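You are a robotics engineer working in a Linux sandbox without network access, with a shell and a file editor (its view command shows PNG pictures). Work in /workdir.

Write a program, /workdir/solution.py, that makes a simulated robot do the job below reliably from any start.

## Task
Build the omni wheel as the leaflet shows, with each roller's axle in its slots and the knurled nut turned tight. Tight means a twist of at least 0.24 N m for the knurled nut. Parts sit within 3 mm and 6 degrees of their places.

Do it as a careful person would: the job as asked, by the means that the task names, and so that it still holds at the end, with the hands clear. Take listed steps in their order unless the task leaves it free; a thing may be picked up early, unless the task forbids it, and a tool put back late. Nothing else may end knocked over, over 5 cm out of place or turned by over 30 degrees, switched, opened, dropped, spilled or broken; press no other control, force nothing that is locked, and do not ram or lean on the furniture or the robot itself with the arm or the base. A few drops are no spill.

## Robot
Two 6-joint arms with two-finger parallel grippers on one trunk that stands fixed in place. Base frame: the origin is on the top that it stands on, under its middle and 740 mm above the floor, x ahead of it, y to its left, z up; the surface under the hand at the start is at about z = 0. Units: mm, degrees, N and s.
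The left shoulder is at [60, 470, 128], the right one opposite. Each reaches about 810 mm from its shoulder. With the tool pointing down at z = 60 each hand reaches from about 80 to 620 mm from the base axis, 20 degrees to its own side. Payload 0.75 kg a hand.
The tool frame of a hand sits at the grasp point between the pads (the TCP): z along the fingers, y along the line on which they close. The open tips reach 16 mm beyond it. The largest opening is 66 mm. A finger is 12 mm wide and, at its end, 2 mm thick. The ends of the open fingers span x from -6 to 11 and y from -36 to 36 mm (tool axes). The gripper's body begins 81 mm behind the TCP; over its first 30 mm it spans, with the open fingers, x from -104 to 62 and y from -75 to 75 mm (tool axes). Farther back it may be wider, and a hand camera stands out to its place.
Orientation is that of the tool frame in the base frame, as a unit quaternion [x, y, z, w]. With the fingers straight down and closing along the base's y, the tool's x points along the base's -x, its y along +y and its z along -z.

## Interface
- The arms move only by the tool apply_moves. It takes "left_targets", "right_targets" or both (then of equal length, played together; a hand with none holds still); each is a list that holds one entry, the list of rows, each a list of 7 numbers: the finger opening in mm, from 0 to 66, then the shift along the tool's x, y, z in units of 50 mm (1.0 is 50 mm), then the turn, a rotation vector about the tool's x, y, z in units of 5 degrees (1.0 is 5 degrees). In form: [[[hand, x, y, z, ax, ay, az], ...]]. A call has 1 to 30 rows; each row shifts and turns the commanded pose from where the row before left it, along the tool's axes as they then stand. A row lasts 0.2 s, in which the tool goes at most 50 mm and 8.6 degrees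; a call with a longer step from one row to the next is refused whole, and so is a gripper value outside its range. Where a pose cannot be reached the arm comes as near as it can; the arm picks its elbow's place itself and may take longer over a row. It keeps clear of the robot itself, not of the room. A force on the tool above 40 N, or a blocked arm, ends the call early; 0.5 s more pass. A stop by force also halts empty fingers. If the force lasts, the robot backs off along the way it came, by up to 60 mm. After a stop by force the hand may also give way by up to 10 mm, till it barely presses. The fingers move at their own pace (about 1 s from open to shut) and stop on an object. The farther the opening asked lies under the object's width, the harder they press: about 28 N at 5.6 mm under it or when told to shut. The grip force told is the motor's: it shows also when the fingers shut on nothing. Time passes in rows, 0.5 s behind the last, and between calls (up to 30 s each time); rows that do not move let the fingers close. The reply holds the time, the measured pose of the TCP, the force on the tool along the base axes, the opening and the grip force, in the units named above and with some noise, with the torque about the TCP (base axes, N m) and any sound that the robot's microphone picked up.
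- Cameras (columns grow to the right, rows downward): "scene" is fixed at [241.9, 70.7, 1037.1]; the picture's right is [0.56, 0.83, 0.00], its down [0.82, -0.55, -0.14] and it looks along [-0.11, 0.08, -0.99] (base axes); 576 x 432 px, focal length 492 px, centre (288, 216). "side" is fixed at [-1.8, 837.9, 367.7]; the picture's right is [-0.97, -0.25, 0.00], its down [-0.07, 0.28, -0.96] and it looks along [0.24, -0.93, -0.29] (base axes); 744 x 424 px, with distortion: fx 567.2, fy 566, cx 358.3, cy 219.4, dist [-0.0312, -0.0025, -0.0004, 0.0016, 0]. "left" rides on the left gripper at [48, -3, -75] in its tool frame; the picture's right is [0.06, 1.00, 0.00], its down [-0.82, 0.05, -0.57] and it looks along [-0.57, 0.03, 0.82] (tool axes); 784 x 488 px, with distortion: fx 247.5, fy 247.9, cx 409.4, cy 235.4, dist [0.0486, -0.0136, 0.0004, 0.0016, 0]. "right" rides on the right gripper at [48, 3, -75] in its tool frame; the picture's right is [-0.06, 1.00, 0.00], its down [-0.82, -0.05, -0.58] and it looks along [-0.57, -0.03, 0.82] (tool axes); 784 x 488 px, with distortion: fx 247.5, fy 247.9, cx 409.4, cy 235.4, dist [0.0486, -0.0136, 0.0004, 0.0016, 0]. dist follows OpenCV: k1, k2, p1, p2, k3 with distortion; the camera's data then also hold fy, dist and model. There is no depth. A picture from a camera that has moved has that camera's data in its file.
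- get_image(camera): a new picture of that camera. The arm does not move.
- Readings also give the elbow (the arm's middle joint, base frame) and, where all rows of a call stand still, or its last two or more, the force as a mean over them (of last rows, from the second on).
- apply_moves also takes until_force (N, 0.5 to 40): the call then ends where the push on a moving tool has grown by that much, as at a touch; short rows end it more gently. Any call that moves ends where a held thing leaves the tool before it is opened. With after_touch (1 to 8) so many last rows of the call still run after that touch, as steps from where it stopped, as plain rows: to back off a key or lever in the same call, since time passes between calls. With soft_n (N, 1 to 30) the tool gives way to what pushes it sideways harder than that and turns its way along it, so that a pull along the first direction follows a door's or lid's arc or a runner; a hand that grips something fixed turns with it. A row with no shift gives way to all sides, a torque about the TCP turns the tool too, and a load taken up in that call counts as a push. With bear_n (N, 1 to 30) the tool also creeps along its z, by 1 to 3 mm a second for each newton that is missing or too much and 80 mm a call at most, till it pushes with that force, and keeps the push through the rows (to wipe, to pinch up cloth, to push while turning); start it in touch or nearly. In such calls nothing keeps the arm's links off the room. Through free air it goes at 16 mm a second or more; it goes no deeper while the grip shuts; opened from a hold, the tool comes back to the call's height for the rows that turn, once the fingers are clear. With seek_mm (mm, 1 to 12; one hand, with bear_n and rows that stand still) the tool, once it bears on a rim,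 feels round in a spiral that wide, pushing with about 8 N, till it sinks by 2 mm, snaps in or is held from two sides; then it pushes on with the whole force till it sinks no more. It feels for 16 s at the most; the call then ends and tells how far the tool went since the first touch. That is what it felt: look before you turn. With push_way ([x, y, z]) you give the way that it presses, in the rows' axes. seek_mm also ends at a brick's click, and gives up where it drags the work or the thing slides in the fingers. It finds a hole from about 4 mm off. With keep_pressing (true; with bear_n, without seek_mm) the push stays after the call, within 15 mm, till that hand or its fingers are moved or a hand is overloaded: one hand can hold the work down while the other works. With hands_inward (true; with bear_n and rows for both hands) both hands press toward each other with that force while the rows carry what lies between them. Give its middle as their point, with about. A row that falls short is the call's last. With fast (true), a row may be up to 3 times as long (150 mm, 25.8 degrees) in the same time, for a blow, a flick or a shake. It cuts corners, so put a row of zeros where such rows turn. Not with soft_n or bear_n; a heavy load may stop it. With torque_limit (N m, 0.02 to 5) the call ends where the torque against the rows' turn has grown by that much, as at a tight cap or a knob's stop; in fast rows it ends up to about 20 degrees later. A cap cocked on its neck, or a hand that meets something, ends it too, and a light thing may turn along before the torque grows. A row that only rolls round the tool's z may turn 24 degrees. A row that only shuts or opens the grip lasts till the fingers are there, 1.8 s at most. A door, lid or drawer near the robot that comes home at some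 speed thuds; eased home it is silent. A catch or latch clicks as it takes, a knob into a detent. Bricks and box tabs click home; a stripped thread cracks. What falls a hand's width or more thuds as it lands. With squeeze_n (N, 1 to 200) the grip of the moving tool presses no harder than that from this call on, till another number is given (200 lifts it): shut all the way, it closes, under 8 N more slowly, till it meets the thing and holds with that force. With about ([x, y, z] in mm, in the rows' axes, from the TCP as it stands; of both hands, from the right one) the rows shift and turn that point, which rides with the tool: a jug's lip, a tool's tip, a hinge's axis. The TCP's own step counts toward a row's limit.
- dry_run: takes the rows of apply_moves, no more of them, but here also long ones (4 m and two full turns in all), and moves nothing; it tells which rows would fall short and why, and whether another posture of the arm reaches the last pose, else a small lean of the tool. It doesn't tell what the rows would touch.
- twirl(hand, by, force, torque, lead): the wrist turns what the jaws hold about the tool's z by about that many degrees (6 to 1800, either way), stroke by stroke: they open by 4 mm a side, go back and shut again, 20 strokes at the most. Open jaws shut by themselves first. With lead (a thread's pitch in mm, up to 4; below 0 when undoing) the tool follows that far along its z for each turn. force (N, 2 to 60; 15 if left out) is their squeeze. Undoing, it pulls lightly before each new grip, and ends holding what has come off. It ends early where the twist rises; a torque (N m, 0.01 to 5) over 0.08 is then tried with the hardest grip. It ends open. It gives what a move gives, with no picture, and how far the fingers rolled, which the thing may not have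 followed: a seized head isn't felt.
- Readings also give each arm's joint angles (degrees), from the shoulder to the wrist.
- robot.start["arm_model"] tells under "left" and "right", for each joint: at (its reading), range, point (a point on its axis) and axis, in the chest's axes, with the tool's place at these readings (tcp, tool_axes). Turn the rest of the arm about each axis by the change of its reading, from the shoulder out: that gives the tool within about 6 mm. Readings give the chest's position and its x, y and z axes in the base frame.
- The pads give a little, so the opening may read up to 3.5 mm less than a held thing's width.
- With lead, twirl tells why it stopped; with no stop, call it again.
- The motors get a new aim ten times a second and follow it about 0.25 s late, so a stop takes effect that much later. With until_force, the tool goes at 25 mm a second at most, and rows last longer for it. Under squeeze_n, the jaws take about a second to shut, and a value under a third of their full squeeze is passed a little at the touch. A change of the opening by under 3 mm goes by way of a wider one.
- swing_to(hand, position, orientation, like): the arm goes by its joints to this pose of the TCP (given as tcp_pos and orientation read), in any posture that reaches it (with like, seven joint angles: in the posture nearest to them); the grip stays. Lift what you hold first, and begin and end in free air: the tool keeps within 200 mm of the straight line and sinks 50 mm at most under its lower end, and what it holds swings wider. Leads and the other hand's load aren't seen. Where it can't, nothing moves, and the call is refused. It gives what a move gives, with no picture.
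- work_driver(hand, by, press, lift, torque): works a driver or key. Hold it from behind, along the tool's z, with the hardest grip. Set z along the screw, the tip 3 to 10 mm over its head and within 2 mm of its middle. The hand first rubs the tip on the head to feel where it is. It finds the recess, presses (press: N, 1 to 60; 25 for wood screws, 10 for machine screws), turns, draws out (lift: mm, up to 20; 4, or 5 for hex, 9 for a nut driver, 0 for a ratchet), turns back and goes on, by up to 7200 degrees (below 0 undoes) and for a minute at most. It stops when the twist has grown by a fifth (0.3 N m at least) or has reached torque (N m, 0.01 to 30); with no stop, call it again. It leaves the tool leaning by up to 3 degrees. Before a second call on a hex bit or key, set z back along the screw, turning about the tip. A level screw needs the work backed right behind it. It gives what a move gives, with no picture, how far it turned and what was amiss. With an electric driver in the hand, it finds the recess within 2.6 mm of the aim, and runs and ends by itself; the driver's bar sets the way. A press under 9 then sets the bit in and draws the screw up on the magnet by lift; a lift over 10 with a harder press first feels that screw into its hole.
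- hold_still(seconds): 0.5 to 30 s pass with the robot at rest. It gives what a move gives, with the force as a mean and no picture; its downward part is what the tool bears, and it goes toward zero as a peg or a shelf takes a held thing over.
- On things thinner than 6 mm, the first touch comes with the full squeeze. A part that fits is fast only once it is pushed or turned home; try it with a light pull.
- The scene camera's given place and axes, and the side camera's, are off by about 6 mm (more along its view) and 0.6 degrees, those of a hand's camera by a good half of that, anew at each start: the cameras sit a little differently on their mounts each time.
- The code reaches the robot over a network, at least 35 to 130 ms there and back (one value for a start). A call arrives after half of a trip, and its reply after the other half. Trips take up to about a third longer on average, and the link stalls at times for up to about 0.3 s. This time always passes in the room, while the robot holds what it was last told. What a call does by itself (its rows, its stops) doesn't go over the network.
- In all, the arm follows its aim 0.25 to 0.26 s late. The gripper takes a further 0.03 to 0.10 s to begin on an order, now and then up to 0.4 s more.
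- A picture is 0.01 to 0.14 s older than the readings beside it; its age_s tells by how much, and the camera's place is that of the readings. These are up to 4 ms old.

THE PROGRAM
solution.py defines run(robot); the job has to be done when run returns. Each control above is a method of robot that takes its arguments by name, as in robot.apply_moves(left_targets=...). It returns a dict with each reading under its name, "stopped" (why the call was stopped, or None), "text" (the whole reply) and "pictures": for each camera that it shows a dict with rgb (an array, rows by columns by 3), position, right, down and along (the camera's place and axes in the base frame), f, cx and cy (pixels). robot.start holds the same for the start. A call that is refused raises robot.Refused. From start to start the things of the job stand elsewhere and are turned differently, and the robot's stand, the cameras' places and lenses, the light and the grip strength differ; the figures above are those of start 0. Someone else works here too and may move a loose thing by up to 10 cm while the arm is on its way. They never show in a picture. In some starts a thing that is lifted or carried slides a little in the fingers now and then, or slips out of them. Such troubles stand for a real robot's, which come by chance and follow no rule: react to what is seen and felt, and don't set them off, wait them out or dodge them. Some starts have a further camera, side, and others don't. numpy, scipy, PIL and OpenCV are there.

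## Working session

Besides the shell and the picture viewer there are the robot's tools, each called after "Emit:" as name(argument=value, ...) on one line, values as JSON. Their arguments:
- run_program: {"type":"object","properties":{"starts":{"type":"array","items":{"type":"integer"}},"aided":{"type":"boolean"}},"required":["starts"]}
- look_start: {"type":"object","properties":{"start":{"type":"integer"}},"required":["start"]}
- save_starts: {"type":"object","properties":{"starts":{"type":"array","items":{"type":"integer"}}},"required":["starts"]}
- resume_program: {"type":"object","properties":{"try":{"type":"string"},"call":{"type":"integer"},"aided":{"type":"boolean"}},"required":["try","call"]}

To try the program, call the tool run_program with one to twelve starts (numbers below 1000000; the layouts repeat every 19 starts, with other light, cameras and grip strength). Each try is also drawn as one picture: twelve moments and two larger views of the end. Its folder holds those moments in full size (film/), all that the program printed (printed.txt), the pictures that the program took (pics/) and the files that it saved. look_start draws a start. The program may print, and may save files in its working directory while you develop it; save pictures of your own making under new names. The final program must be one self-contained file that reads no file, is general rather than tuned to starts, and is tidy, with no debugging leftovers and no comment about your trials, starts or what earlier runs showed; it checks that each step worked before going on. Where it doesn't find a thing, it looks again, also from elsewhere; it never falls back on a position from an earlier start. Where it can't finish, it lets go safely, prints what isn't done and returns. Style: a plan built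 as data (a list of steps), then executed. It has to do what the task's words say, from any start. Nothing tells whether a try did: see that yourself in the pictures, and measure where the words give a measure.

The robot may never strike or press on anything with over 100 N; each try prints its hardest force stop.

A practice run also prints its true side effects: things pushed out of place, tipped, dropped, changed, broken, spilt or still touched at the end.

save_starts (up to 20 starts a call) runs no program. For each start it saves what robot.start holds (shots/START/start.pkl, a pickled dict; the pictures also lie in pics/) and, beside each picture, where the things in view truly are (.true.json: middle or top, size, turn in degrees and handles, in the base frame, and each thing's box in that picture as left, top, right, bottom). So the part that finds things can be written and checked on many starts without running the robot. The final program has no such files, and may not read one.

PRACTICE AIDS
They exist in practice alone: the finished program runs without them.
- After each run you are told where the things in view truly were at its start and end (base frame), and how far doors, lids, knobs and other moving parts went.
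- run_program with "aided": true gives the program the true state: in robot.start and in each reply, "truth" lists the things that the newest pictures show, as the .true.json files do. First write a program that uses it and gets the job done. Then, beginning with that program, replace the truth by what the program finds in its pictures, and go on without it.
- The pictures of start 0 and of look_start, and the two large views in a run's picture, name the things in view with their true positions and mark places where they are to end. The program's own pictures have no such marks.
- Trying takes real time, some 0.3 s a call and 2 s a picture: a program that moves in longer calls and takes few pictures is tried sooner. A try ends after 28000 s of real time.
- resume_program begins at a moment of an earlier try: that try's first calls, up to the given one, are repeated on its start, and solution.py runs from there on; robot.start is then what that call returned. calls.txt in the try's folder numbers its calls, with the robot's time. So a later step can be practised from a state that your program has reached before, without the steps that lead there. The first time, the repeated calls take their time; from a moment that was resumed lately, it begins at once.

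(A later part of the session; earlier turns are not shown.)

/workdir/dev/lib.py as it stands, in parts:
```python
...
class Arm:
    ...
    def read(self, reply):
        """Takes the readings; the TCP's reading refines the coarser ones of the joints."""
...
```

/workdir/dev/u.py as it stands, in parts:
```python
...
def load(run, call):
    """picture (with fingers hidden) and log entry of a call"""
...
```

```bash
cd /workdir; mkdir -p keep; cp solution.py keep/solution_041.py; ls runs/041_start400; for s in 120 124 127; do echo == $s; grep -A200 " tighten$" runs/040_start$s/trace.txt | grep "turn \|see_nut\|twists\|press" | cut -c1-130 | head -48; done
```

```text
calls.txt
film
film.png
pics
printed.txt
solution.py
== 120
441   685       turn -86 stop False roll -163 twist 0.04 F[ 2.1 -8.1 -1.8] (201.4 75.1 56.9 h-87.0 t1.1) q[70.35 18.03 99.48 0.58 
442   685       see_nut 35.8 true [([203.0, 72.0, 43.0], -94.0, 0)]
449   694       see_nut 35.5 true [([203.0, 72.0, 43.0], -94.0, 0)]
456   703       see_nut 35.5 true [([203.0, 72.0, 43.0], -94.0, 0)]
463   712       see_nut 35.4 true [([203.0, 72.0, 43.0], -94.0, 0)]
464   713     turn 4 stop False roll -160 twist 0.03 F[ 0.  -0.2  2.5] (200.6 77.3 59.2 h-89.9 t3.1) q[70.45 16.30 101.72 0.32 57.
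473   732     press right 20 F[ 1.9  5.1 33.7] q[77.34 19.38 122.00 1.31 -15.28] aim[77.47 23.27 123.80 -0.40 -12.58]
474   734     turn 2 stop False roll -159 twist 0.21 F[0.2 2.7 2.1] (200.2 77.1 59.0 h-91.4 t3.2) q[70.45 16.28 101.82 0.48 57.49]
475   736     turn 2 stop False roll -156 twist 0.20 F[ 2.1 -2.8  7.4] (200.4 77.3 58.9 h-94.2 t3.1) q[70.44 16.31 101.77 0.42 57.
476   738     turn 2 stop False roll -154 twist 0.18 F[-0.6  3.3  2.3] (200.5 77.5 58.8 h-96.3 t3.1) q[70.39 16.32 101.79 0.49 57.
477   739     turn 2 stop False roll -151 twist 0.17 F[-0.6  2.6  3.2] (200.9 77.6 58.7 h-99.1 t3.2) q[70.37 16.29 101.86 0.39 57.
478   741     turn 2 stop False roll -149 twist 0.17 F[-0.3  2.8  2.4] (201.1 77.8 58.6 h-101.7 t3.1) q[70.34 16.32 101.83 0.38 57
479   743     turn 2 stop False roll -146 twist 0.08 F[ 2.1 -3.5  6.8] (201.2 77.7 58.4 h-104.6 t3.2) q[70.32 16.33 101.86 0.41 57
480   744     turn 2 stop False roll -143 twist 0.10 F[-0.2  2.7  2.3] (201.3 78.0 58.3 h-107.1 t3.1) q[70.27 16.32 101.89 0.49 57
481   746     turn 2 stop False roll -141 twist 0.08 F[ 1.8 -1.5  6.3] (201.4 78.0 58.2 h-109.1 t3.1) q[70.25 16.34 101.88 0.48 57
482   748     turn 2 stop False roll -139 twist 0.21 F[-0.4  1.6  2.5] (201.4 77.9 58.0 h-111.5 t3.1) q[70.29 16.35 101.91 0.40 57
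483   750     turn 2 stop False roll -137 twist 0.29 F[0.5 2.5 0.3] (201.5 77.7 58.0 h-113.6 t3.2) q[70.17 16.37 101.89 0.69 57.37
484   752     turn 2 stop False roll -134 twist 0.31 F[1.5 0.6 2.7] (201.6 77.6 58.0 h-116.1 t3.2) q[70.20 16.39 101.85 0.60 57.38
485   753     turn 2 stop False roll -132 twist 0.39 F[1.5 0.7 2.3] (201.7 77.6 58.0 h-118.4 t3.1) q[70.19 16.42 101.81 0.60 57.44
486   755     turn 2 stop False roll -130 twist 0.35 F[ 2.  -1.6  4. ] (201.7 77.5 58.0 h-120.5 t3.1) q[70.24 16.44 101.77 0.48 57
487   757     turn 2 stop False roll -127 twist 0.42 F[2.  0.  1.7] (201.8 77.4 58.0 h-123.0 t3.1) q[70.23 16.45 101.76 0.47 57.46
488   759     turn 2 stop False roll -125 twist 0.40 F[ 1.4 -0.8  4.8] (201.8 77.0 58.0 h-125.7 t3.2) q[70.28 16.46 101.75 0.39 57
489   760     turn 2 stop False roll -122 twist 0.42 F[ 0.6 -0.5  2.1] (201.8 76.7 58.1 h-127.9 t3.3) q[70.30 16.47 101.72 0.40 57
490   762     turn 2 stop False roll -120 twist 0.37 F[ 1.7 -3.3  3.5] (201.6 76.3 58.1 h-130.7 t3.4) q[70.27 16.47 101.69 0.59 57
491   763     press left 0 F[ 3.1 -8.3 -6.4] q[70.27 16.45 101.69 0.63 57.28] aim[70.27 14.97 101.69 0.59 57.17]
496   774     see_nut 35.3 true [([203.0, 72.0, 43.0], -110.0, 0)]
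496   774   = twists 0.39 true [([203.0, 72.0, 43.0], -110.0, 0)] [([203.0, 72.0, 23.0], 162.0, 0)]
497   775       turn -44 stop False roll -163 twist 0.00 F[ 2.2 -6.  -1.7] (202.2 74.7 64.6 h-86.9 t4.3) q[70.25 15.65 101.61 0.62
498   775       see_nut 35.4 true [([203.0, 72.0, 43.0], -110.0, 0)]
505   785       see_nut 35.6 true [([203.0, 72.0, 43.0], -110.0, 0)]
506   786     turn 4 stop False roll -160 twist -0.03 F[-0.1 -0.7  2.9] (200.9 78.0 57.4 h-90.2 t2.3) q[70.22 16.82 101.28 0.71 58
515   802     press right 20 F[ 1.   1.1 33.2] q[77.94 19.39 121.93 2.20 -15.27] aim[77.93 23.32 123.71 0.20 -12.58]
516   804     turn 2 stop False roll -158 twist 0.13 F[ 1.4 -4.1  7.3] (201.4 77.9 57.1 h-92.0 t2.5) q[70.17 16.81 101.36 0.69 58.
517   806     turn 2 stop False roll -156 twist 0.26 F[-0.5  2.2  2.5] (201.7 78.0 57.1 h-93.9 t2.5) q[70.17 16.81 101.36 0.59 58.
518   808     turn 2 stop False roll -154 twist 0.30 F[0.9 0.4 3. ] (201.8 77.8 57.1 h-95.8 t2.5) q[70.17 16.83 101.33 0.59 58.15]
519   809     turn 2 stop False roll -152 twist 0.42 F[-0.3  1.   1.9] (202.0 77.6 57.1 h-98.2 t2.6) q[70.15 16.83 101.35 0.58 58.
520   811     turn 2 stop False roll -150 twist 0.47 F[ 2.2 -3.7  0.9] (202.0 77.4 57.2 h-100.2 t2.6) q[70.11 16.84 101.29 0.71 58
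521   812     press left 0 F[ 2.2 -7.3 -5.1] q[70.13 16.83 101.28 0.71 58.08] aim[70.11 15.34 101.29 0.71 57.99]
526   823     see_nut 35.6 true [([204.0, 72.0, 43.0], -114.0, 0)]
526   823   = twists 0.39 0.44 true [([204.0, 72.0, 43.0], -114.0, 0)] [([204.0, 72.0, 23.0], 162.0, 0)]
== 124
428   676       turn -31 stop False roll 118 twist -0.01 F[ 0.4  0.  -3. ] (192.6 -44.0 58.5 h135.0 t0.1) q[71.90 22.56 91.39 1.60
429   676       see_nut 35.7 true [([194.0, -44.0, 43.0], -28.0, 0)]
436   685       see_nut 35.7 true [([194.0, -44.0, 43.0], -28.0, 0)]
437   687     turn 4 stop False roll 121 twist 0.03 F[0.6 2.7 2.8] (193.6 -45.0 58.2 h131.7 t2.1) q[71.70 21.22 93.67 1.70 63.14]
446   705     press left 20 F[-1.1 -1.2 34.2] q[75.24 14.37 128.99 0.69 -17.09] aim[75.36 18.04 130.80 0.89 -14.58]
447   706     turn 2 stop False roll 123 twist 0.27 F[0.9 0.7 5.8] (193.4 -44.9 57.8 h130.0 t2.2) q[71.77 21.18 93.82 1.59 62.92]
448   708     turn 2 stop False roll 125 twist 0.22 F[1.4 0.8 5.4] (193.3 -45.0 57.8 h127.9 t2.2) q[71.84 21.17 93.83 1.42 62.94]
449   710     turn 2 stop False roll 127 twist 0.27 F[1.  1.3 4.9] (193.2 -45.1 57.7 h125.3 t2.1) q[71.78 21.17 93.85 1.59 62.95]
450   712     turn 2 stop False roll 130 twist 0.23 F[-1.  -3.8  1.2] (193.2 -45.4 57.6 h122.6 t2.0) q[71.80 21.20 93.82 1.50 63.0
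451   714     turn 2 stop False roll 132 twist 0.27 F[-1.4 -4.1  0.3] (193.0 -45.4 57.6 h120.2 t2.0) q[71.79 21.21 93.80 1.60 63.1
452   715     turn 2 stop False roll 135 twist 0.17 F[-1.1 -3.9  1.2] (193.0 -45.9 57.6 h117.6 t1.8) q[71.78 21.23 93.76 1.59 63.2
453   717     turn 2 stop False roll 138 twist 0.15 F[0.8 2.8 9.9] (192.9 -45.9 57.5 h114.6 t1.9) q[71.82 21.19 93.85 1.51 63.18]
454   719     turn 2 stop False roll 140 twist 0.13 F[-1.2 -3.7  0.3] (192.8 -45.9 57.4 h112.5 t1.9) q[71.83 21.20 93.85 1.51 63.1
455   720     turn 2 stop False roll 143 twist 0.09 F[-1.3 -3.7 -0.4] (192.7 -45.9 57.3 h109.9 t1.8) q[71.84 21.21 93.86 1.52 63.1
456   722     turn 2 stop False roll 146 twist 0.09 F[-1.1 -0.8  4.8] (192.6 -45.9 57.1 h106.9 t1.8) q[71.85 21.24 93.86 1.52 63.1
457   724     turn 2 stop False roll 147 twist 0.18 F[-1.  -1.2  4.8] (192.5 -45.9 57.1 h105.2 t1.8) q[71.87 21.23 93.86 1.49 63.1
458   726     turn 2 stop False roll 150 twist 0.29 F[1.5 2.5 7. ] (192.4 -45.6 56.9 h102.9 t1.9) q[71.90 21.25 93.88 1.50 63.07]
459   728     turn 2 stop False roll 152 twist 0.30 F[-1.9 -3.8  1.1] (192.1 -45.5 56.9 h100.9 t1.9) q[71.93 21.25 93.88 1.51 63.0
460   729     turn 2 stop False roll 155 twist 0.32 F[-0.4  0.3  5.8] (191.7 -45.7 56.9 h98.2 t1.8) q[71.98 21.26 93.87 1.49 63.17
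461   731     turn 2 stop False roll 157 twist 0.36 F[-0.8  3.6  7.1] (191.6 -45.4 56.9 h96.0 t1.9) q[72.00 21.25 93.88 1.50 63.08
462   733     turn 2 stop False roll 159 twist 0.40 F[ 0.  -1.7  5. ] (190.8 -45.4 57.0 h93.6 t1.8) q[72.10 21.24 93.87 1.50 63.17
463   734     turn 2 stop False roll 162 twist 0.40 F[-0.9  0.8  5.5] (190.6 -45.1 57.0 h91.0 t1.8) q[72.13 21.26 93.84 1.51 63.15
464   736     press right 0 F[ 3.   9.6 -2.9] q[72.12 21.21 93.91 1.51 63.05] aim[72.13 19.76 93.84 1.51 63.05]
469   746     see_nut 35.5 true [([192.0, -45.0, 43.0], -41.0, 0)]
469   746   = twists 0.37 true [([192.0, -45.0, 43.0], -41.0, 0)] [([192.0, -45.0, 23.0], 82.0, 0)]
470   747       turn -44 stop False roll 118 twist 0.01 F[ 1.4  5.4 -2.6] (190.8 -43.7 61.3 h134.7 t2.6) q[72.12 20.72 93.83 1.61 
471   747       see_nut 35.6 true [([192.0, -45.0, 43.0], -41.0, 0)]
478   756       see_nut 35.6 true [([192.0, -45.0, 43.0], -41.0, 0)]
479   758     turn 4 stop False roll 121 twist 0.02 F[0.3 1.3 2.8] (191.5 -45.3 59.4 h131.7 t2.3) q[71.95 20.83 94.04 1.68 62.95]
488   774     press left 20 F[-1.2 -1.3 36.1] q[74.88 14.49 129.14 -1.10 -17.70] aim[75.00 18.03 131.00 -1.40 -14.97]
489   775     turn 2 stop False roll 123 twist 0.09 F[0.6 2.2 6.8] (191.4 -45.4 59.0 h129.5 t2.3) q[71.95 20.85 94.10 1.68 62.89]
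490   777     turn 2 stop False roll 126 twist 0.10 F[-0.4  0.3  6.8] (191.3 -45.4 58.9 h127.0 t2.3) q[71.96 20.84 94.13 1.69 62.8
491   779     turn 2 stop False roll 128 twist 0.19 F[0.9 0.8 7.5] (191.3 -45.5 58.7 h125.0 t2.2) q[72.00 20.86 94.14 1.60 62.85]
492   781     turn 2 stop False roll 130 twist 0.26 F[1.2 1.1 5.3] (191.2 -45.6 58.7 h122.9 t2.2) q[72.05 20.85 94.15 1.48 62.86]
493   782     turn 2 stop False roll 132 twist 0.30 F[0.3 0.5 5. ] (190.7 -45.4 58.6 h120.8 t2.2) q[72.11 20.86 94.15 1.50 62.85]
494   784     turn 2 stop False roll 135 twist 0.37 F[0.4 0.8 5.3] (190.2 -45.2 58.6 h118.4 t2.3) q[72.15 20.84 94.19 1.58 62.79]
495   786     turn 2 stop False roll 137 twist 0.31 F[-1.3  1.4  5.7] (189.6 -45.0 58.8 h115.7 t2.3) q[72.27 20.82 94.18 1.49 62.7
496   788     turn 2 stop False roll 140 twist 0.26 F[0.  1.  4.9] (189.2 -44.6 58.8 h112.9 t2.4) q[72.33 20.81 94.19 1.51 62.70]
497   789     turn 2 stop False roll 143 twist 0.26 F[-0.6  1.5  5.1] (189.1 -44.3 58.5 h110.5 t2.4) q[72.31 20.85 94.21 1.60 62.6
498   791     turn 2 stop False roll 145 twist 0.30 F[1.1 6.  6.7] (188.9 -43.8 58.4 h108.2 t2.6) q[72.37 20.85 94.23 1.59 62.44]
499   793     turn 2 stop False roll 147 twist 0.30 F[-2.3 -0.5 -0.7] (188.6 -43.7 58.8 h105.8 t2.6) q[72.40 20.82 94.20 1.60 62.5
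500   795     turn 2 stop False roll 150 twist 0.31 F[-2.1 -0.8  0. ] (188.2 -43.5 58.8 h103.3 t2.5) q[72.42 20.85 94.15 1.71 62.5
501   796     turn 2 stop False roll 153 twist 0.16 F[-2.8 -1.7  0.3] (188.2 -43.0 58.8 h100.3 t2.7) q[72.40 20.86 94.13 1.80 62.4
502   798     turn 2 stop False roll 155 twist 0.26 F[-3.1  0.   0.6] (188.0 -43.0 58.8 h98.3 t2.6) q[72.39 20.92 94.04 1.89 62.56
503   800     turn 2 stop False roll 158 twist 0.23 F[-2.7 -1.1  0.9] (187.8 -42.8 58.9 h95.7 t2.6) q[72.41 20.92 94.02 1.90 62.55
504   802     turn 2 stop False roll 160 twist 0.24 F[-1.7  3.8  2.4] (187.7 -42.7 58.9 h93.3 t2.6) q[72.39 20.94 93.98 1.99 62.58
505   804     turn 2 stop False roll 163 twist 0.28 F[-2.4  0.8  1.1] (187.7 -42.4 59.0 h90.5 t2.6) q[72.40 20.95 93.95 2.00 62.55
506   805     press right 0 F[ 1.1  9.  -5.1] q[72.36 20.95 93.94 2.09 62.55] aim[72.40 19.45 93.95 2.00 62.45]
== 127
431   709       turn -233 stop False roll -155 twist -0.03 F[ 2.6 -4.5 -3.2] (303.9 32.2 57.8 h-85.9 t1.3) q[61.75 33.65 73.26 -1.
432   709       see_nut 35.5 true [([303.0, 31.0, 43.0], 118.0, 0)]
439   719       see_nut 35.4 true [([303.0, 31.0, 43.0], 118.0, 0)]
440   721     turn 4 stop False roll -152 twist 0.02 F[ 2.1 -2.9  3. ] (303.5 35.6 58.2 h-88.8 t1.6) q[60.96 31.58 76.79 0.18 69.9
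449   740     press right 20 F[ 0.5  2.8 34.3] q[65.50 18.47 123.32 1.20 -15.88] aim[65.52 22.06 125.21 0.60 -12.78]
450   742     turn 2 stop False roll -150 twist 0.15 F[-0.5 -1.6  3.6] (303.8 35.7 57.5 h-90.6 t1.5) q[60.96 31.69 76.74 0.08 69.9
451   744     turn 2 stop False roll -148 twist 0.19 F[-3.9  5.3  2.4] (304.0 35.6 57.5 h-92.8 t1.5) q[60.94 31.72 76.69 0.08 70.0
452   746     turn 2 stop False roll -145 twist 0.16 F[-2.8  4.8  1.8] (304.2 35.7 57.3 h-95.7 t1.5) q[60.91 31.74 76.69 0.10 69.9
453   747     turn 2 stop False roll -142 twist 0.17 F[-3.9  4.9  3.6] (304.4 35.7 57.2 h-98.2 t1.5) q[60.89 31.79 76.63 0.10 70.0
454   749     turn 2 stop False roll -140 twist 0.14 F[-3.4  4.8  2.7] (304.6 35.7 57.1 h-100.8 t1.5) q[60.87 31.83 76.57 0.09 70.
455   751     turn 2 stop False roll -138 twist 0.09 F[-0.7  0.2  3.7] (304.7 35.8 57.0 h-103.0 t1.5) q[60.86 31.84 76.57 0.09 70.
456   753     turn 2 stop False roll -135 twist 0.14 F[0.1 1.7 4.1] (304.7 35.9 56.9 h-105.5 t1.4) q[60.89 31.85 76.58 -0.00 70.09
457   755     turn 2 stop False roll -133 twist 0.16 F[-0.5  1.7  2.6] (304.9 36.0 56.9 h-108.0 t1.4) q[60.90 31.85 76.58 -0.10 70
458   756     turn 2 stop False roll -131 twist 0.25 F[0.4 2.8 2.5] (305.1 36.1 56.8 h-109.9 t1.4) q[60.88 31.86 76.58 -0.11 70.08
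459   758     turn 2 stop False roll -128 twist 0.24 F[-1.3  3.1  1.8] (305.7 36.2 56.8 h-112.3 t1.5) q[60.77 31.88 76.55 -0.01 70
460   760     turn 2 stop False roll -126 twist 0.33 F[-1.3  3.2  1.9] (306.0 36.2 56.8 h-114.5 t1.5) q[60.75 31.90 76.52 -0.02 70
461   762     turn 2 stop False roll -124 twist 0.32 F[ 3.1 -4.6  4.7] (306.2 36.3 56.7 h-116.9 t1.5) q[60.76 31.91 76.52 -0.12 70
462   764     turn 2 stop False roll -121 twist 0.34 F[ 3.1 -2.3  2.6] (306.3 36.2 57.0 h-119.6 t1.5) q[60.75 31.89 76.50 -0.12 70
463   766     turn 2 stop False roll -119 twist 0.37 F[ 3.1 -3.7  4.6] (306.5 36.3 57.0 h-121.8 t1.5) q[60.72 31.86 76.54 -0.09 69
464   768     turn 2 stop False roll -116 twist 0.40 F[ 3.  -1.3  3.4] (306.8 36.3 57.0 h-124.1 t1.6) q[60.69 31.87 76.52 -0.10 69
465   770     turn 2 stop False roll -113 twist 0.38 F[ 5.7 -8.1  6.2] (307.3 36.5 56.8 h-126.9 t1.6) q[60.67 31.88 76.56 -0.21 69
466   771     turn 2 stop False roll -111 twist 0.29 F[ 6.2 -6.8  6. ] (307.7 36.6 56.6 h-129.5 t1.7) q[60.55 31.85 76.64 -0.02 69
467   773     turn 2 stop False roll -108 twist 0.30 F[ 5.9 -6.4  6. ] (307.8 36.4 56.5 h-132.0 t1.8) q[60.62 31.85 76.66 -0.19 69
468   775     turn 2 stop False roll -106 twist 0.27 F[ 4.8 -5.1  4. ] (308.0 36.3 56.4 h-134.5 t1.8) q[60.61 31.84 76.71 -0.20 69
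469   777     turn 2 stop False roll -103 twist 0.18 F[ 6.1 -7.6  6.9] (308.6 36.6 56.0 h-137.3 t1.9) q[60.50 31.83 76.80 -0.10 69
470   779     turn 2 stop False roll -100 twist 0.22 F[ 3.5 -1.7  2.1] (308.9 37.3 56.2 h-139.7 t1.8) q[60.50 31.83 76.77 -0.30 69
471   781     turn 2 stop False roll -98 twist 0.18 F[ 5.3 -5.5  5. ] (308.7 36.9 56.1 h-142.3 t1.8) q[60.55 31.83 76.78 -0.32 69.
472   782     press left 0 F[ -1.5   2.1 -10.1] q[60.61 31.86 76.67 -0.30 69.77] aim[60.55 30.33 76.78 -0.32 69.39]
477   793     see_nut 35.2 true [([302.0, 31.0, 43.0], 102.0, 0)]
477   793   = twists 0.37 true [([302.0, 31.0, 43.0], 102.0, 0)] [([302.0, 31.0, 23.0], -158.0, 0)]
478   794       turn -58 stop False roll -156 twist 0.02 F[  6.9 -10.8  -0.6] (309.6 36.1 60.1 h-84.4 t2.3) q[60.53 31.50 76.57 -0
479   794       see_nut 35.4 true [([302.0, 31.0, 43.0], 102.0, 0)]
486   804       see_nut 35.3 true [([302.0, 31.0, 43.0], 102.0, 0)]
487   806     turn 4 stop False roll -152 twist 0.04 F[-1.5  2.1  0.8] (302.9 35.0 57.6 h-88.7 t2.2) q[61.16 31.25 77.49 -0.11 68.
496   823     press right 20 F[-0.1  2.1 34.5] q[65.68 18.36 123.46 -0.70 -15.79] aim[65.88 22.05 125.30 0.10 -12.88]
497   825     turn 2 stop False roll -150 twist 0.15 F[ 3.7 -6.1  7.8] (303.1 35.1 57.2 h-90.7 t2.1) q[61.09 31.39 77.33 -0.00 69.
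498   827     turn 2 stop False roll -148 twist 0.23 F[ 4.  -6.6  7. ] (303.2 34.8 57.0 h-92.7 t2.2) q[61.10 31.36 77.43 -0.00 68.
499   829     turn 2 stop False roll -146 twist 0.38 F[-0.8  2.3  0.2] (303.3 34.7 57.1 h-94.7 t2.2) q[61.10 31.36 77.41 -0.00 68.
500   830     turn 2 stop False roll -144 twist 0.42 F[-0.8  0.9  0.9] (303.4 34.5 57.1 h-96.9 t2.2) q[61.06 31.40 77.33 0.09 68.9
501   832     turn 2 stop False roll -141 twist 0.42 F[-1.1  0.6 -0.3] (303.6 34.3 57.1 h-99.5 t2.3) q[61.01 31.40 77.34 0.20 68.8
502   834     turn 2 stop False roll -139 twist 0.47 F[ 2.9 -2.7  3.1] (303.7 34.0 57.1 h-101.8 t2.4) q[61.03 31.44 77.27 0.17 68.
503   835     press left 0 F[ 5.5 -9.9 -2.5] q[61.08 31.43 77.26 0.09 68.88] aim[61.03 29.94 77.27 0.17 68.78]
508   846     see_nut 35.4 true [([302.0, 31.0, 43.0], 97.0, 0)]
508   846   = twists 0.37 0.43 true [([302.0, 31.0, 43.0], 97.0, 0)] [([302.0, 31.0, 23.0], -159.0, 0)]
```

View /workdir/runs/041_start404/film.png

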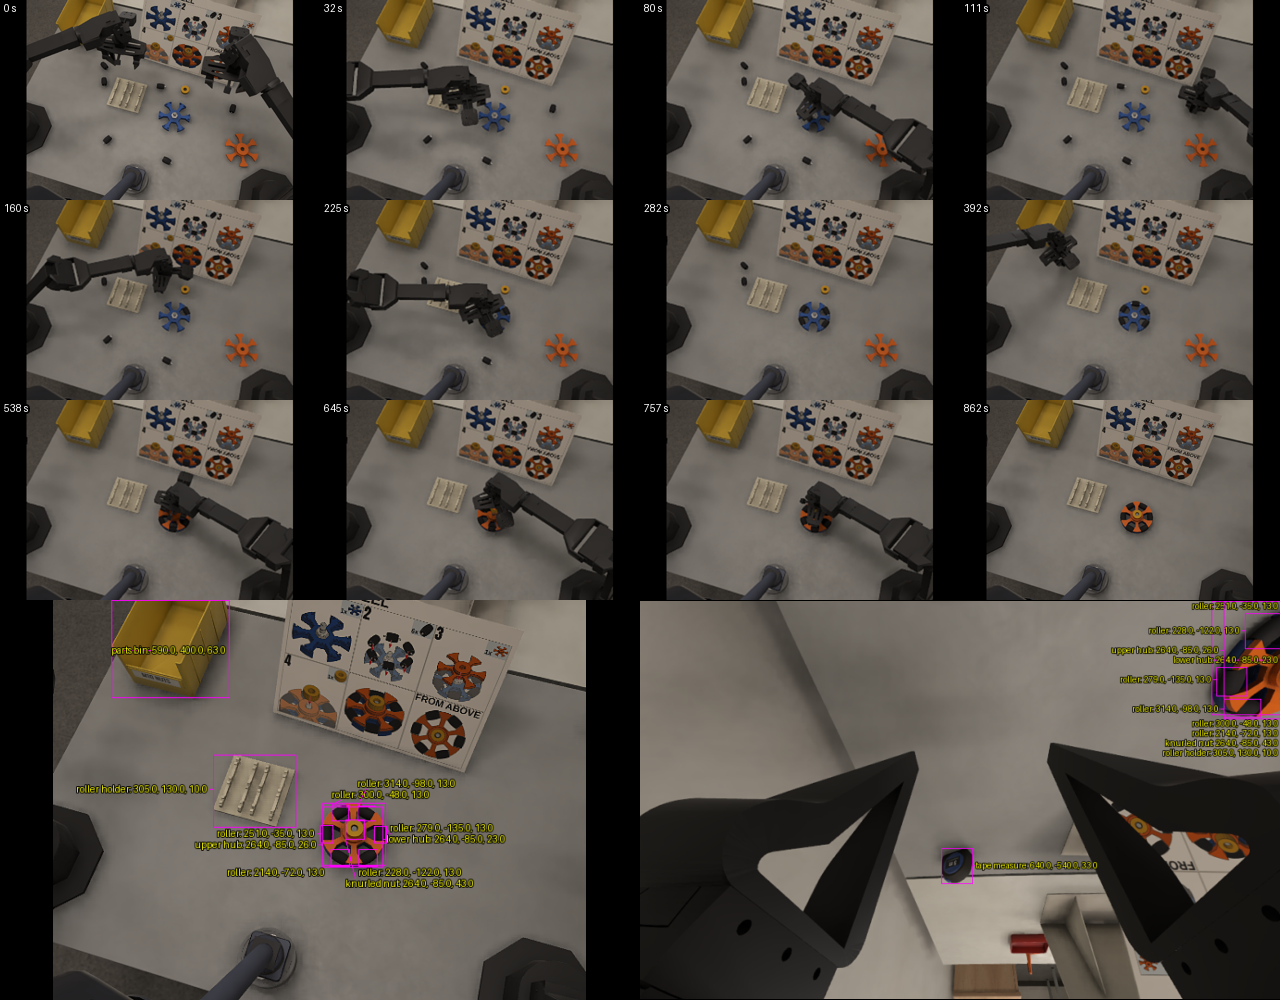

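```bash
cd /workdir; python3 - <<'E'
import pickle,glob,re,numpy as np
for d in sorted(glob.glob('runs/0[34][056]_start*')):
    try: L=pickle.load(open(d+'/log.pkl','rb')); tr=open(d+'/trace.txt').read()
    except Exception as e: continue
    rel=[]
    for e in L:
        T={t['name']:t for t in e[6] or []}
        if len(e)>7 and 'knurled nut' in T and 'lower hub' in T and e[2] and e[2][0] in('tighten','run_nut_down'):
            r=(T['knurled nut']['yaw']-T['lower hub']['yaw'])
            rel.append((e[2][0],r,T['knurled nut']['centre'][2]))
    t=[r for r in rel if r[0]=='tighten']
    if not t: continue
    adv=(t[0][1]-t[-1][1]+180)%360-180
    tw=re.findall(r'= twists ([\d. ]+) true',tr)
    stops=re.findall(r'turn \d+ stop True roll (-?\d+) twist ([\d.]+)',tr)
    print(d[5:], 'advance %.0f'%adv, 'twists',tw[-1] if tw else None,'stops',stops[-2:], 'end angle',(t[-1][1])%360)
E
```

```text
035_start77 advance 15 twists 0.40 stops [] end angle 204.0
035_start78 advance 12 twists 0.42 stops [] end angle 111.0
035_start79 advance 12 twists 0.44 stops [] end angle 70.0
035_start80 advance 13 twists 0.44 stops [] end angle 61.0
035_start81 advance 63 twists 0.05 0.12 0.06 0.11 0.07 0.09 0.08 0.04 stops [] end angle 224.0
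035_start82 advance 13 twists 0.42 stops [] end angle 349.0
035_start83 advance 10 twists 0.00 0.43 stops [] end angle 30.0
035_start87 advance 10 twists 0.44 stops [('25', '0.02')] end angle 51.0
036_start88 advance 9 twists 0.42 stops [] end angle 159.0
036_start89 advance 10 twists 0.42 stops [] end angle 84.0
036_start91 advance 13 twists 0.40 stops [] end angle 238.0
036_start92 advance 13 twists 0.43 stops [('63', '0.01')] end angle 283.0
036_start93 advance 10 twists 0.43 stops [] end angle 168.0
036_start94 advance 8 twists 0.40 stops [] end angle 7.0
036_start95 advance 11 twists 0.44 stops [] end angle 34.0
036_start97 advance 11 twists 0.40 stops [] end angle 234.0
036_start98 advance 13 twists 0.41 stops [('30', '0.01')] end angle 333.0
036_start99 advance 11 twists 0.41 stops [] end angle 280.0
040_start119 advance 11 twists 0.41 stops [] end angle 30.0
040_start120 advance 17 twists 0.39 0.44 stops [] end angle 84.0
040_start121 advance 11 twists 0.41 stops [] end angle 31.0
040_start122 advance 9 twists 0.41 stops [('25', '0.01')] end angle 125.0
040_start123 advance 17 twists 0.45 stops [] end angle 284.0
040_start124 advance 14 twists 0.37 0.34 0.40 stops [] end angle 232.0
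040_start125 advance 17 twists 0.41 stops [] end angle 327.0
040_start126 advance 12 twists 0.43 stops [('-138', '0.05')] end angle 333.0
040_start127 advance 19 twists 0.37 0.43 stops [] end angle 256.0
040_start128 advance 14 twists 0.48 stops [] end angle 31.0
040_start129 advance 8 twists 0.43 stops [] end angle 210.0
040_start130 advance 9 twists 0.41 stops [] end angle 208.0
```

```bash
cd /workdir; cat src/e_arm.py
```

```text
# ---------------------------------------------------------------------------- one arm

MOUNT = {"left": from_six([48.0, -3.1, -74.7, -28.1, -26.45, 83.6]),
         "right": from_six([48.0, 2.7, -74.0, -26.85, -28.53, 90.19])}
WIDE = 66.0
FINGERTIP = (8.0, 0.0, TIP)
# Per joint: the lead of the command at which it rests, the play of its friction, its give in degrees per N m.
LEAD_MIDDLE = np.array([0.0, -1.5, 0.0, 0.0, -0.1, 0.0])
LEAD_PLAY = np.array([0.18, 1.15, 0.3, 0.2, 0.25, 0.2])
GIVE = np.array([0.0, 0.36, 0.22, 0.0, 1.3, 0.0])
RESTING = np.array([0.03, 0.06, 0.05, 0.07, 0.07, 0.15])


class Setback(Exception):
    """A step did not go as meant."""


class Arm:
    """One arm with its hand camera.

    Poses given to it are true ones: the errors of the joints' readings (`offsets`) and of the
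    camera's mount are learnt from pictures.  Friction holds each joint until its command leads
    it by some angle, so long moves add these angles and fine ones are corrected as they go.
    """

    def __init__(self, robot, side):
        self.robot, self.side = robot, side
        self.mount, self.mount_share = MOUNT[side], 0.0
        self.offsets, self.swung = np.zeros(6), 0
        self.partner = self.load = self.held = None
        self.restart(robot.start)
        self.lost = True
        self.grip = min(self.opening, WIDE)

    def read(self, reply):
        """Takes the readings; the TCP's reading refines the coarser ones of the joints."""
        self.reply = reply
        self.told = pose(Rotation.from_quat(reply[self.side + "_orientation"]).as_matrix(),
                         reply[self.side + "_tcp_pos"])
        q = np.delete(np.array(reply[self.side + "_joint angles"], float), 2)
        self.q = q + np.linalg.pinv(self.slopes(q)) @ (self.told[:3, 3] - forward(self.side, q)[:3, 3])
        self.opening = reply[self.side + "_opening"]
        self.push = reply[self.side + "_ft_force"][2]
        self.twist = -reply[self.side + "_ft_torque"][2] * self.told[2, 2]

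    def slopes(self, q):
        """How far the TCP goes for a degree of each joint."""
        place = forward(self.side, q)[:3, 3]
        return np.stack([forward(self.side, q + 0.01 * e)[:3, 3] - place for e in np.eye(6)], 1) * 100

    def restart(self, reply):
        """After a stop the robot takes the measured pose as the commanded one."""
        self.read(reply)
        self.command, self.aim, self.lost = self.told, self.q, False

    def resume(self):
        """Commands the pose the arm is in, so that the rows start from a known one again."""
        T, q = self.told, self.q
        try:
            self.read(self.robot.swing_to(hand=self.side, position=T[:3, 3].tolist(),
                                          orientation=Rotation.from_matrix(T[:3, :3]).as_quat().tolist(),
                                          like=list(self.reply[self.side + "_joint angles"])))
        except self.robot.Refused:
            pass
        self.command, self.aim, self.lost = T, q, False

    @property
    def pose(self):
        return forward(self.side, self.q + self.offsets)

    @property
    def roll(self):
        return to_polar(self.side, self.pose)[5]

    def in_step(self):
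        """Whether the arm has followed its command."""
        return not self.lost and (np.abs(self.aim - self.q - LEAD_MIDDLE) - LEAD_PLAY).max() < 1.5

    def grips(self, width):
        return width - 5.5 < self.opening < width + 2.5

    def joints(self, T):
        return inverse(self.side, T) - self.offsets

    def leaning(self, place, lean):
        """Joint angles that put the shut fingers' end at a place, with the hand leaning in the arm's own plane."""
        def angles(x):
            return np.array([x[0], x[1], x[2], 0, 180 - lean - x[1] - x[2], 0])

        return angles(least_squares(lambda x: carry(forward(self.side, angles(x) + self.offsets), FINGERTIP) - place,
                                    (55, 10, 115)).x)

    def look(self):
        data = self.robot.get_image(camera=self.side)["pictures"][self.side]
        picture = Picture(data, self.pose @ self.mount)
        picture.hide(fingers(self.opening), self.pose)
        return picture

    def row(self, T):
        """The row from the commanded pose to this one."""
        step = to_six(inv(self.command) @ T)
        return [float(self.grip)] + (step[:3] / 50).tolist() + (step[3:] / 5).tolist()

    def is_let_go_to(self, T):
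        """Near its own body, the robot is asked whether it would take the tool to a pose."""
        if clearance(T, WIDE, ROBOT_BALLS) >= FAR:
            return True
        rows = [self.row(forward(self.side, self.joints(T)))]
        text = self.robot.dry_run(**{self.side + "_targets": [rows]})["text"]
        return "robot's body" not in text or "no clear posture" not in text

    def rows(self, aims):
        """Rows that lead the commanded pose through these joint angles."""
        rows = []
        for aim in aims:
            start = self.command
            whole = to_six(inv(start) @ forward(self.side, aim))
            parts = max(1, math.ceil(norm(whole[:3]) / 48), math.ceil(norm(whole[3:]) / 8.4))
            for k in range(1, parts + 1):
                T = start @ from_six(whole * k / parts)
                rows.append(self.row(T))
                self.command = T
            self.aim = np.array(aim)
        return rows

    def still(self, count=1):
        return [[float(self.grip)] + [0.0] * 6 for _ in range(count)]

    def play(self, rows, **limits):
        """Sends rows and tells whether they ended at a torque limit; any other stop is a setback."""
        for i in range(0, len(rows), 30):
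            self.read(self.robot.apply_moves(**{self.side + "_targets": [rows[i:i + 30]]}, **limits))
            self.lost |= "out of reach" in self.reply["text"]
            if self.reply["stopped"]:
                for arm in (self, self.partner):
                    arm.restart(self.reply)
                if limits and "torque" in self.reply["stopped"]:
                    return True
                raise Setback(self.reply["stopped"])
        return False

    def set_grip(self, opening, width=None):
        """Moves the fingers, which may start late; tells whether they got there, or onto a thing of this width."""
        self.grip = min(opening, WIDE)
        for rows in (1, 3):
            self.play(self.still(rows))
            if self.grips(width or self.grip):
                return True
        return False

    def let_go(self, wider):
        self.set_grip(self.opening + wider)
        self.load = self.held = None

    def follow(self, path, rest=0):
        """Moves through joint angles, one to a row, leading each joint by its friction."""
        path = np.vstack([self.q, path])
        lead, aims = self.aim - self.q, []
        for i in range(1, len(path)):
            ahead = path[min(i + 2, len(path) - 1)] - path[i - 1]
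            resting = np.clip(lead, LEAD_MIDDLE - LEAD_PLAY, LEAD_MIDDLE + LEAD_PLAY)
            wanted = np.where(np.abs(ahead) > RESTING, LEAD_MIDDLE + np.sign(ahead) * LEAD_PLAY, resting)
            if i == 1 and np.abs(wanted - lead).max() > 0.5:
                aims += [path[0] + lead + (wanted - lead) * part for part in (0.6, 0.9)]
            lead = wanted
            aims.append(path[i] + lead)
        self.play(self.rows(aims) + self.still(rest))

    def line(self, target, step):
        """Joint angles along the straight way to a pose."""
        start = self.pose
        whole = to_six(inv(start) @ target)
        count = max(1, math.ceil(norm(whole[:3]) / step), math.ceil(norm(whole[3:]) / min(step, 8.0)))
        return np.array([self.joints(start @ from_six(whole * k / count)) for k in range(1, count + 1)])

    def glide(self, target, step, rest=0):
        """A straight move."""
        self.follow(self.line(target, step), rest)

    def sweep(self, q):
        """A move by the joints."""
        self.follow(np.linspace(self.q, q, max(9, math.ceil(np.abs(q - self.q).max() / 5)))[1:])

    def creep(self, path):
        """A short move through joint angles that leaves the joints' leads as they are."""
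        self.play(self.rows(path + self.aim - self.q))

    def miss(self, target):
        """Where the TCP is in the target's frame."""
        return (inv(target) @ self.pose)[:3, 3]

    def steer(self, above, height, share, step):
        """Joint angles, one to a row, that lead down to the pose above(height) and by this share sideways to it.

        Sideways they go by the swing and the wrist alone, so shoulder and elbow never turn back across their friction.
        """
        target = above(height)
        way = (target - above(height + 1))[:3, 3]
        across = np.eye(3) - np.outer(way, way)
        error = (target - self.pose)[:3, 3]
        q = self.joints(shift(*way * max(error @ way, 0)) @ self.pose)
        slopes = across @ self.slopes(q + self.offsets)[:, [0, 4]]
        q[[0, 4]] += share * np.linalg.lstsq(slopes, across @ error, rcond=None)[0]
        roll = to_six(inv(forward(self.side, q + self.offsets)) @ target)[5]
        q[5] += SIGN[self.side] * share * roll * (abs(roll) > 0.3)
        return np.linspace(self.q, q, math.ceil(norm(error) / step) + 1)[1:]

    def lower(self, above, height):
        """The coarse start of a descent, which also takes up the joints' friction."""
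        path = self.steer(above, height, 1.0, 7)
        self.swung = np.sign(path[-1, 0] - self.q[0])
        self.follow(path)

    def nudge(self, above, height):
        """A fine step of a descent; returns how far the hand has stayed behind."""
        path = self.steer(above, height, 0.5, 2)
        swing = path[-1, 0] - self.q[0]
        if abs(swing) > 0.04 and np.sign(swing) != self.swung:
            self.swung = np.sign(swing)
            path[:, 0] += 1.2 * self.swung * LEAD_PLAY[0]
        self.creep(path)
        return (self.pose - above(height))[:3, 3] @ (above(height + 1) - above(height))[:3, 3]

    def descend(self, above, heights, gate=None, within=1.7):
        """Nudges down through the poses above(height) and tells whether the hand got to the last.

        It stops where something is in its way, and at the gate's height if it is not within so much of its line.
        """
        lag = 0.0
        for height in (*heights, heights[-1], heights[-1]):
            behind = self.nudge(above, height)
            lag = max(lag + behind - 1, 0)
            if height == heights[-1] and behind < 1.2:
                break
            blocked = lag > 14 or behind > 2 and self.push > 14
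            if blocked or height == gate and norm(self.miss(above(height))[:2]) > within:
                return False
        return behind < 2

    def back_off(self, slowly, then):
        """Draws the hand back along its fingers, first slowly."""
        start = self.pose
        self.glide(start @ shift(z=-slowly), 4)
        if not self.load:
            self.grip = WIDE
        self.glide(start @ shift(z=-slowly - then), 15, rest=1)

    def press(self, force):
        """Pushes down with so many newtons through the joints' give; with none, the arm just bears itself."""
        give = -force * GIVE * np.degrees(self.slopes(self.q)[2]) / 1000
        aim = self.q + LEAD_MIDDLE + give + np.clip(5 * give, -LEAD_PLAY, LEAD_PLAY)
        self.play(self.rows(np.linspace(self.aim, aim, 4)[1:]))

    def turn(self, by, step=24.0, rest=0, **limits):
        """Rolls the hand about its fingers, clockwise as seen from behind."""
        count = max(1, math.ceil(abs(by) / step))
        self.command = self.command @ pose(rz(by))
        self.aim = self.aim + [0, 0, 0, 0, 0, SIGN[self.side] * by]
        return self.play([[float(self.grip), 0, 0, 0, 0, 0, by / count / 5]] * count + self.still(rest), **limits)

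    def calibrate_mount(self):
        """Finds how the camera sits from the open fingers' ends; the picture that agrees best with them counts."""
        picture, tool, shape = self.look(), self.pose, fingers(self.opening)
        picture.hidden[:] = 0
        picture.hide(Shape("black", shape.others), tool, 12)
        others = [tool @ pose(None, self.mount[:3, :3] @ (x, y, z)) for z in np.arange(-12, 12.1, 3)
                  for x in np.arange(-9, 9.1, 1) for y in np.arange(-9, 9.1, 1)]
        guess = best_guess(picture, shape, tool, others)
        fit = fit_shape(picture, shape, guess, (4, 4, 5, 0.3, 0.3, 0.3), (6, 4, 3, 2), tool)
        if fit.good(90, self.mount_share):
            self.mount, self.mount_share = inv(fit.pose) @ picture.camera, fit.share


def calibrate_joints(arms, views):
    """Finds the joints' offsets from views (arm, readings, pose in the tool's frame) of one hub lying still.

    Returns the hub's pose; raises a setback where the views do not agree.
    """
    arm, q, seen = views[0]
    first = flat(forward(arm.side, q + arm.offsets) @ seen)

    def split(x):
        return dict(zip(arms, x[:12].reshape(2, 6))), first @ from_six([x[12], x[13], 0, 0, 0, x[14]])

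    def misses(x):
        offsets, hub = split(x)
        rows = np.array([to_six(inv(hub) @ like(forward(arm.side, q + offsets[arm]) @ seen, hub))
                         for arm, q, seen in views])
        return np.r_[(rows / (0.3, 0.3, 0.25, 0.6, 0.6, 0.15)).ravel(), x[:12] / np.tile((1, 0.7, 0.8, 3, 2, 3.5), 2)]

    solved = least_squares(misses, np.r_[arms[0].offsets, arms[1].offsets, 0, 0, 0])
    if np.abs(solved.fun).max() > 6:
        raise Setback("the views of the lower hub do not agree")
    offsets, hub = split(solved.x)
    for arm in arms:
        arm.offsets = offsets[arm]
    return hub


def like(hub, other):
    """A hub's pose, turned by whole sixths to lie nearest the other."""
    return max((hub @ pose(rz(60 * k)) for k in range(6)), key=lambda T: T[:3, 0] @ other[:3, 0])
```

```bash
cd /workdir; for s in 404 406 408 409 410 411; do echo == $s; ls runs/041_start$s/pics | grep "scene.png" | tr '\n' ' '; echo; done; head -3 runs/041_start404/calls.txt; ls runs/041_start404/pics | grep png | tr '\n' ' ' | cut -c1-2000
```

```text
== 404
000_scene.png 009_scene.png 052_scene.png 401_scene.png 412_scene.png 
== 406
000_scene.png 009_scene.png 055_scene.png 300_scene.png 
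== 408
000_scene.png 009_scene.png 054_scene.png 404_scene.png 
== 409
000_scene.png 009_scene.png 052_scene.png 358_scene.png 
== 410
000_scene.png 009_scene.png 054_scene.png 225_scene.png 
== 411
000_scene.png 009_scene.png 053_scene.png 397_scene.png 
1 0.8 s swing_to
2 3.5 s apply_moves
3 6.7 s apply_moves
000_left.png 000_right.png 000_scene.png 000_side.png 009_scene.png 011_left.png 015_right.png 020_left.png 022_left.png 025_left.png 027_left.png 030_left.png 032_left.png 036_right.png 039_right.png 041_right.png 044_right.png 046_right.png 049_right.png 052_scene.png 055_right.png 060_right.png 073_right.png 076_right.png 078_right.png 091_right.png 097_left.png 111_left.png 113_left.png 115_left.png 129_left.png 133_left.png 146_left.png 148_left.png 150_left.png 162_left.png 169_right.png 184_right.png 186_right.png 188_right.png 200_right.png 204_left.png 216_left.png 218_left.png 229_right.png 241_right.png 244_right.png 246_right.png 257_right.png 261_left.png 273_left.png 275_left.png 286_right.png 299_right.png 301_right.png 303_right.png 315_right.png 317_right.png 319_right.png 331_right.png 333_right.png 342_right.png 354_right.png 356_right.png 359_right.png 375_right.png 377_right.png 390_right.png 393_right.png 395_right.png 398_right.png 401_scene.png 403_right.png 412_scene.png 414_right.png 416_right.png 428_right.png 431_right.png 433_right.png 443_right.png 445_right.png 452_right.png 459_right.png 461_right.png 468_right.png 474_right.png 476_right.png 484_right.png 490_right.png 492_right.png 499_right.png 505_right.png 507_right.png 514_right.png 516_right.png 523_right.png 529_right.png 531_right.png 538_right.png 568_right.png 
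```

```bash
cd /workdir; python3 - <<'E'
from PIL import Image, ImageDraw
import glob,os
def sheet(start,names,out,cols=3,w=520):
    ims=[]
    for n in names:
        f=glob.glob('runs/041_start%d/pics/%03d_*.png'%(start,n))[0]
        m=Image.open(f).convert('RGB'); m=m.resize((w,int(m.size[1]*w/m.size[0]))); ImageDraw.Draw(m).text((4,4),'%d %s'%(start,os.path.basename(f)),fill='yellow'); ims.append(m)
    h=max(m.size[1] for m in ims)
    o=Image.new('RGB',(w*cols,h*((len(ims)+cols-1)//cols)))
    for i,m in enumerate(ims): o.paste(m,(i%cols*w,i//cols*h))
    o.save(out)
sheet(404,[377,390,393,395,398,401,403,412,414],'/tmp/a.png')
for s,n in ((408,404),(411,397),(410,225),(406,300),(409,358)):
    L=sorted(int(os.path.basename(f)[:3]) for f in glob.glob('runs/041_start%d/pics/*.png'%s))
    i=L.index(n); print(s,L[i-4:i+4])
E
```

```text
408 [374, 382, 385, 402, 404, 406, 409, 411]
411 [361, 364, 380, 382, 397, 399, 403, 416]
410 [190, 192, 204, 209, 225, 227, 241, 245]
406 [275, 278, 294, 298, 300, 302, 305, 317]
409 [333, 336, 352, 356, 358, 360, 370, 373]
```

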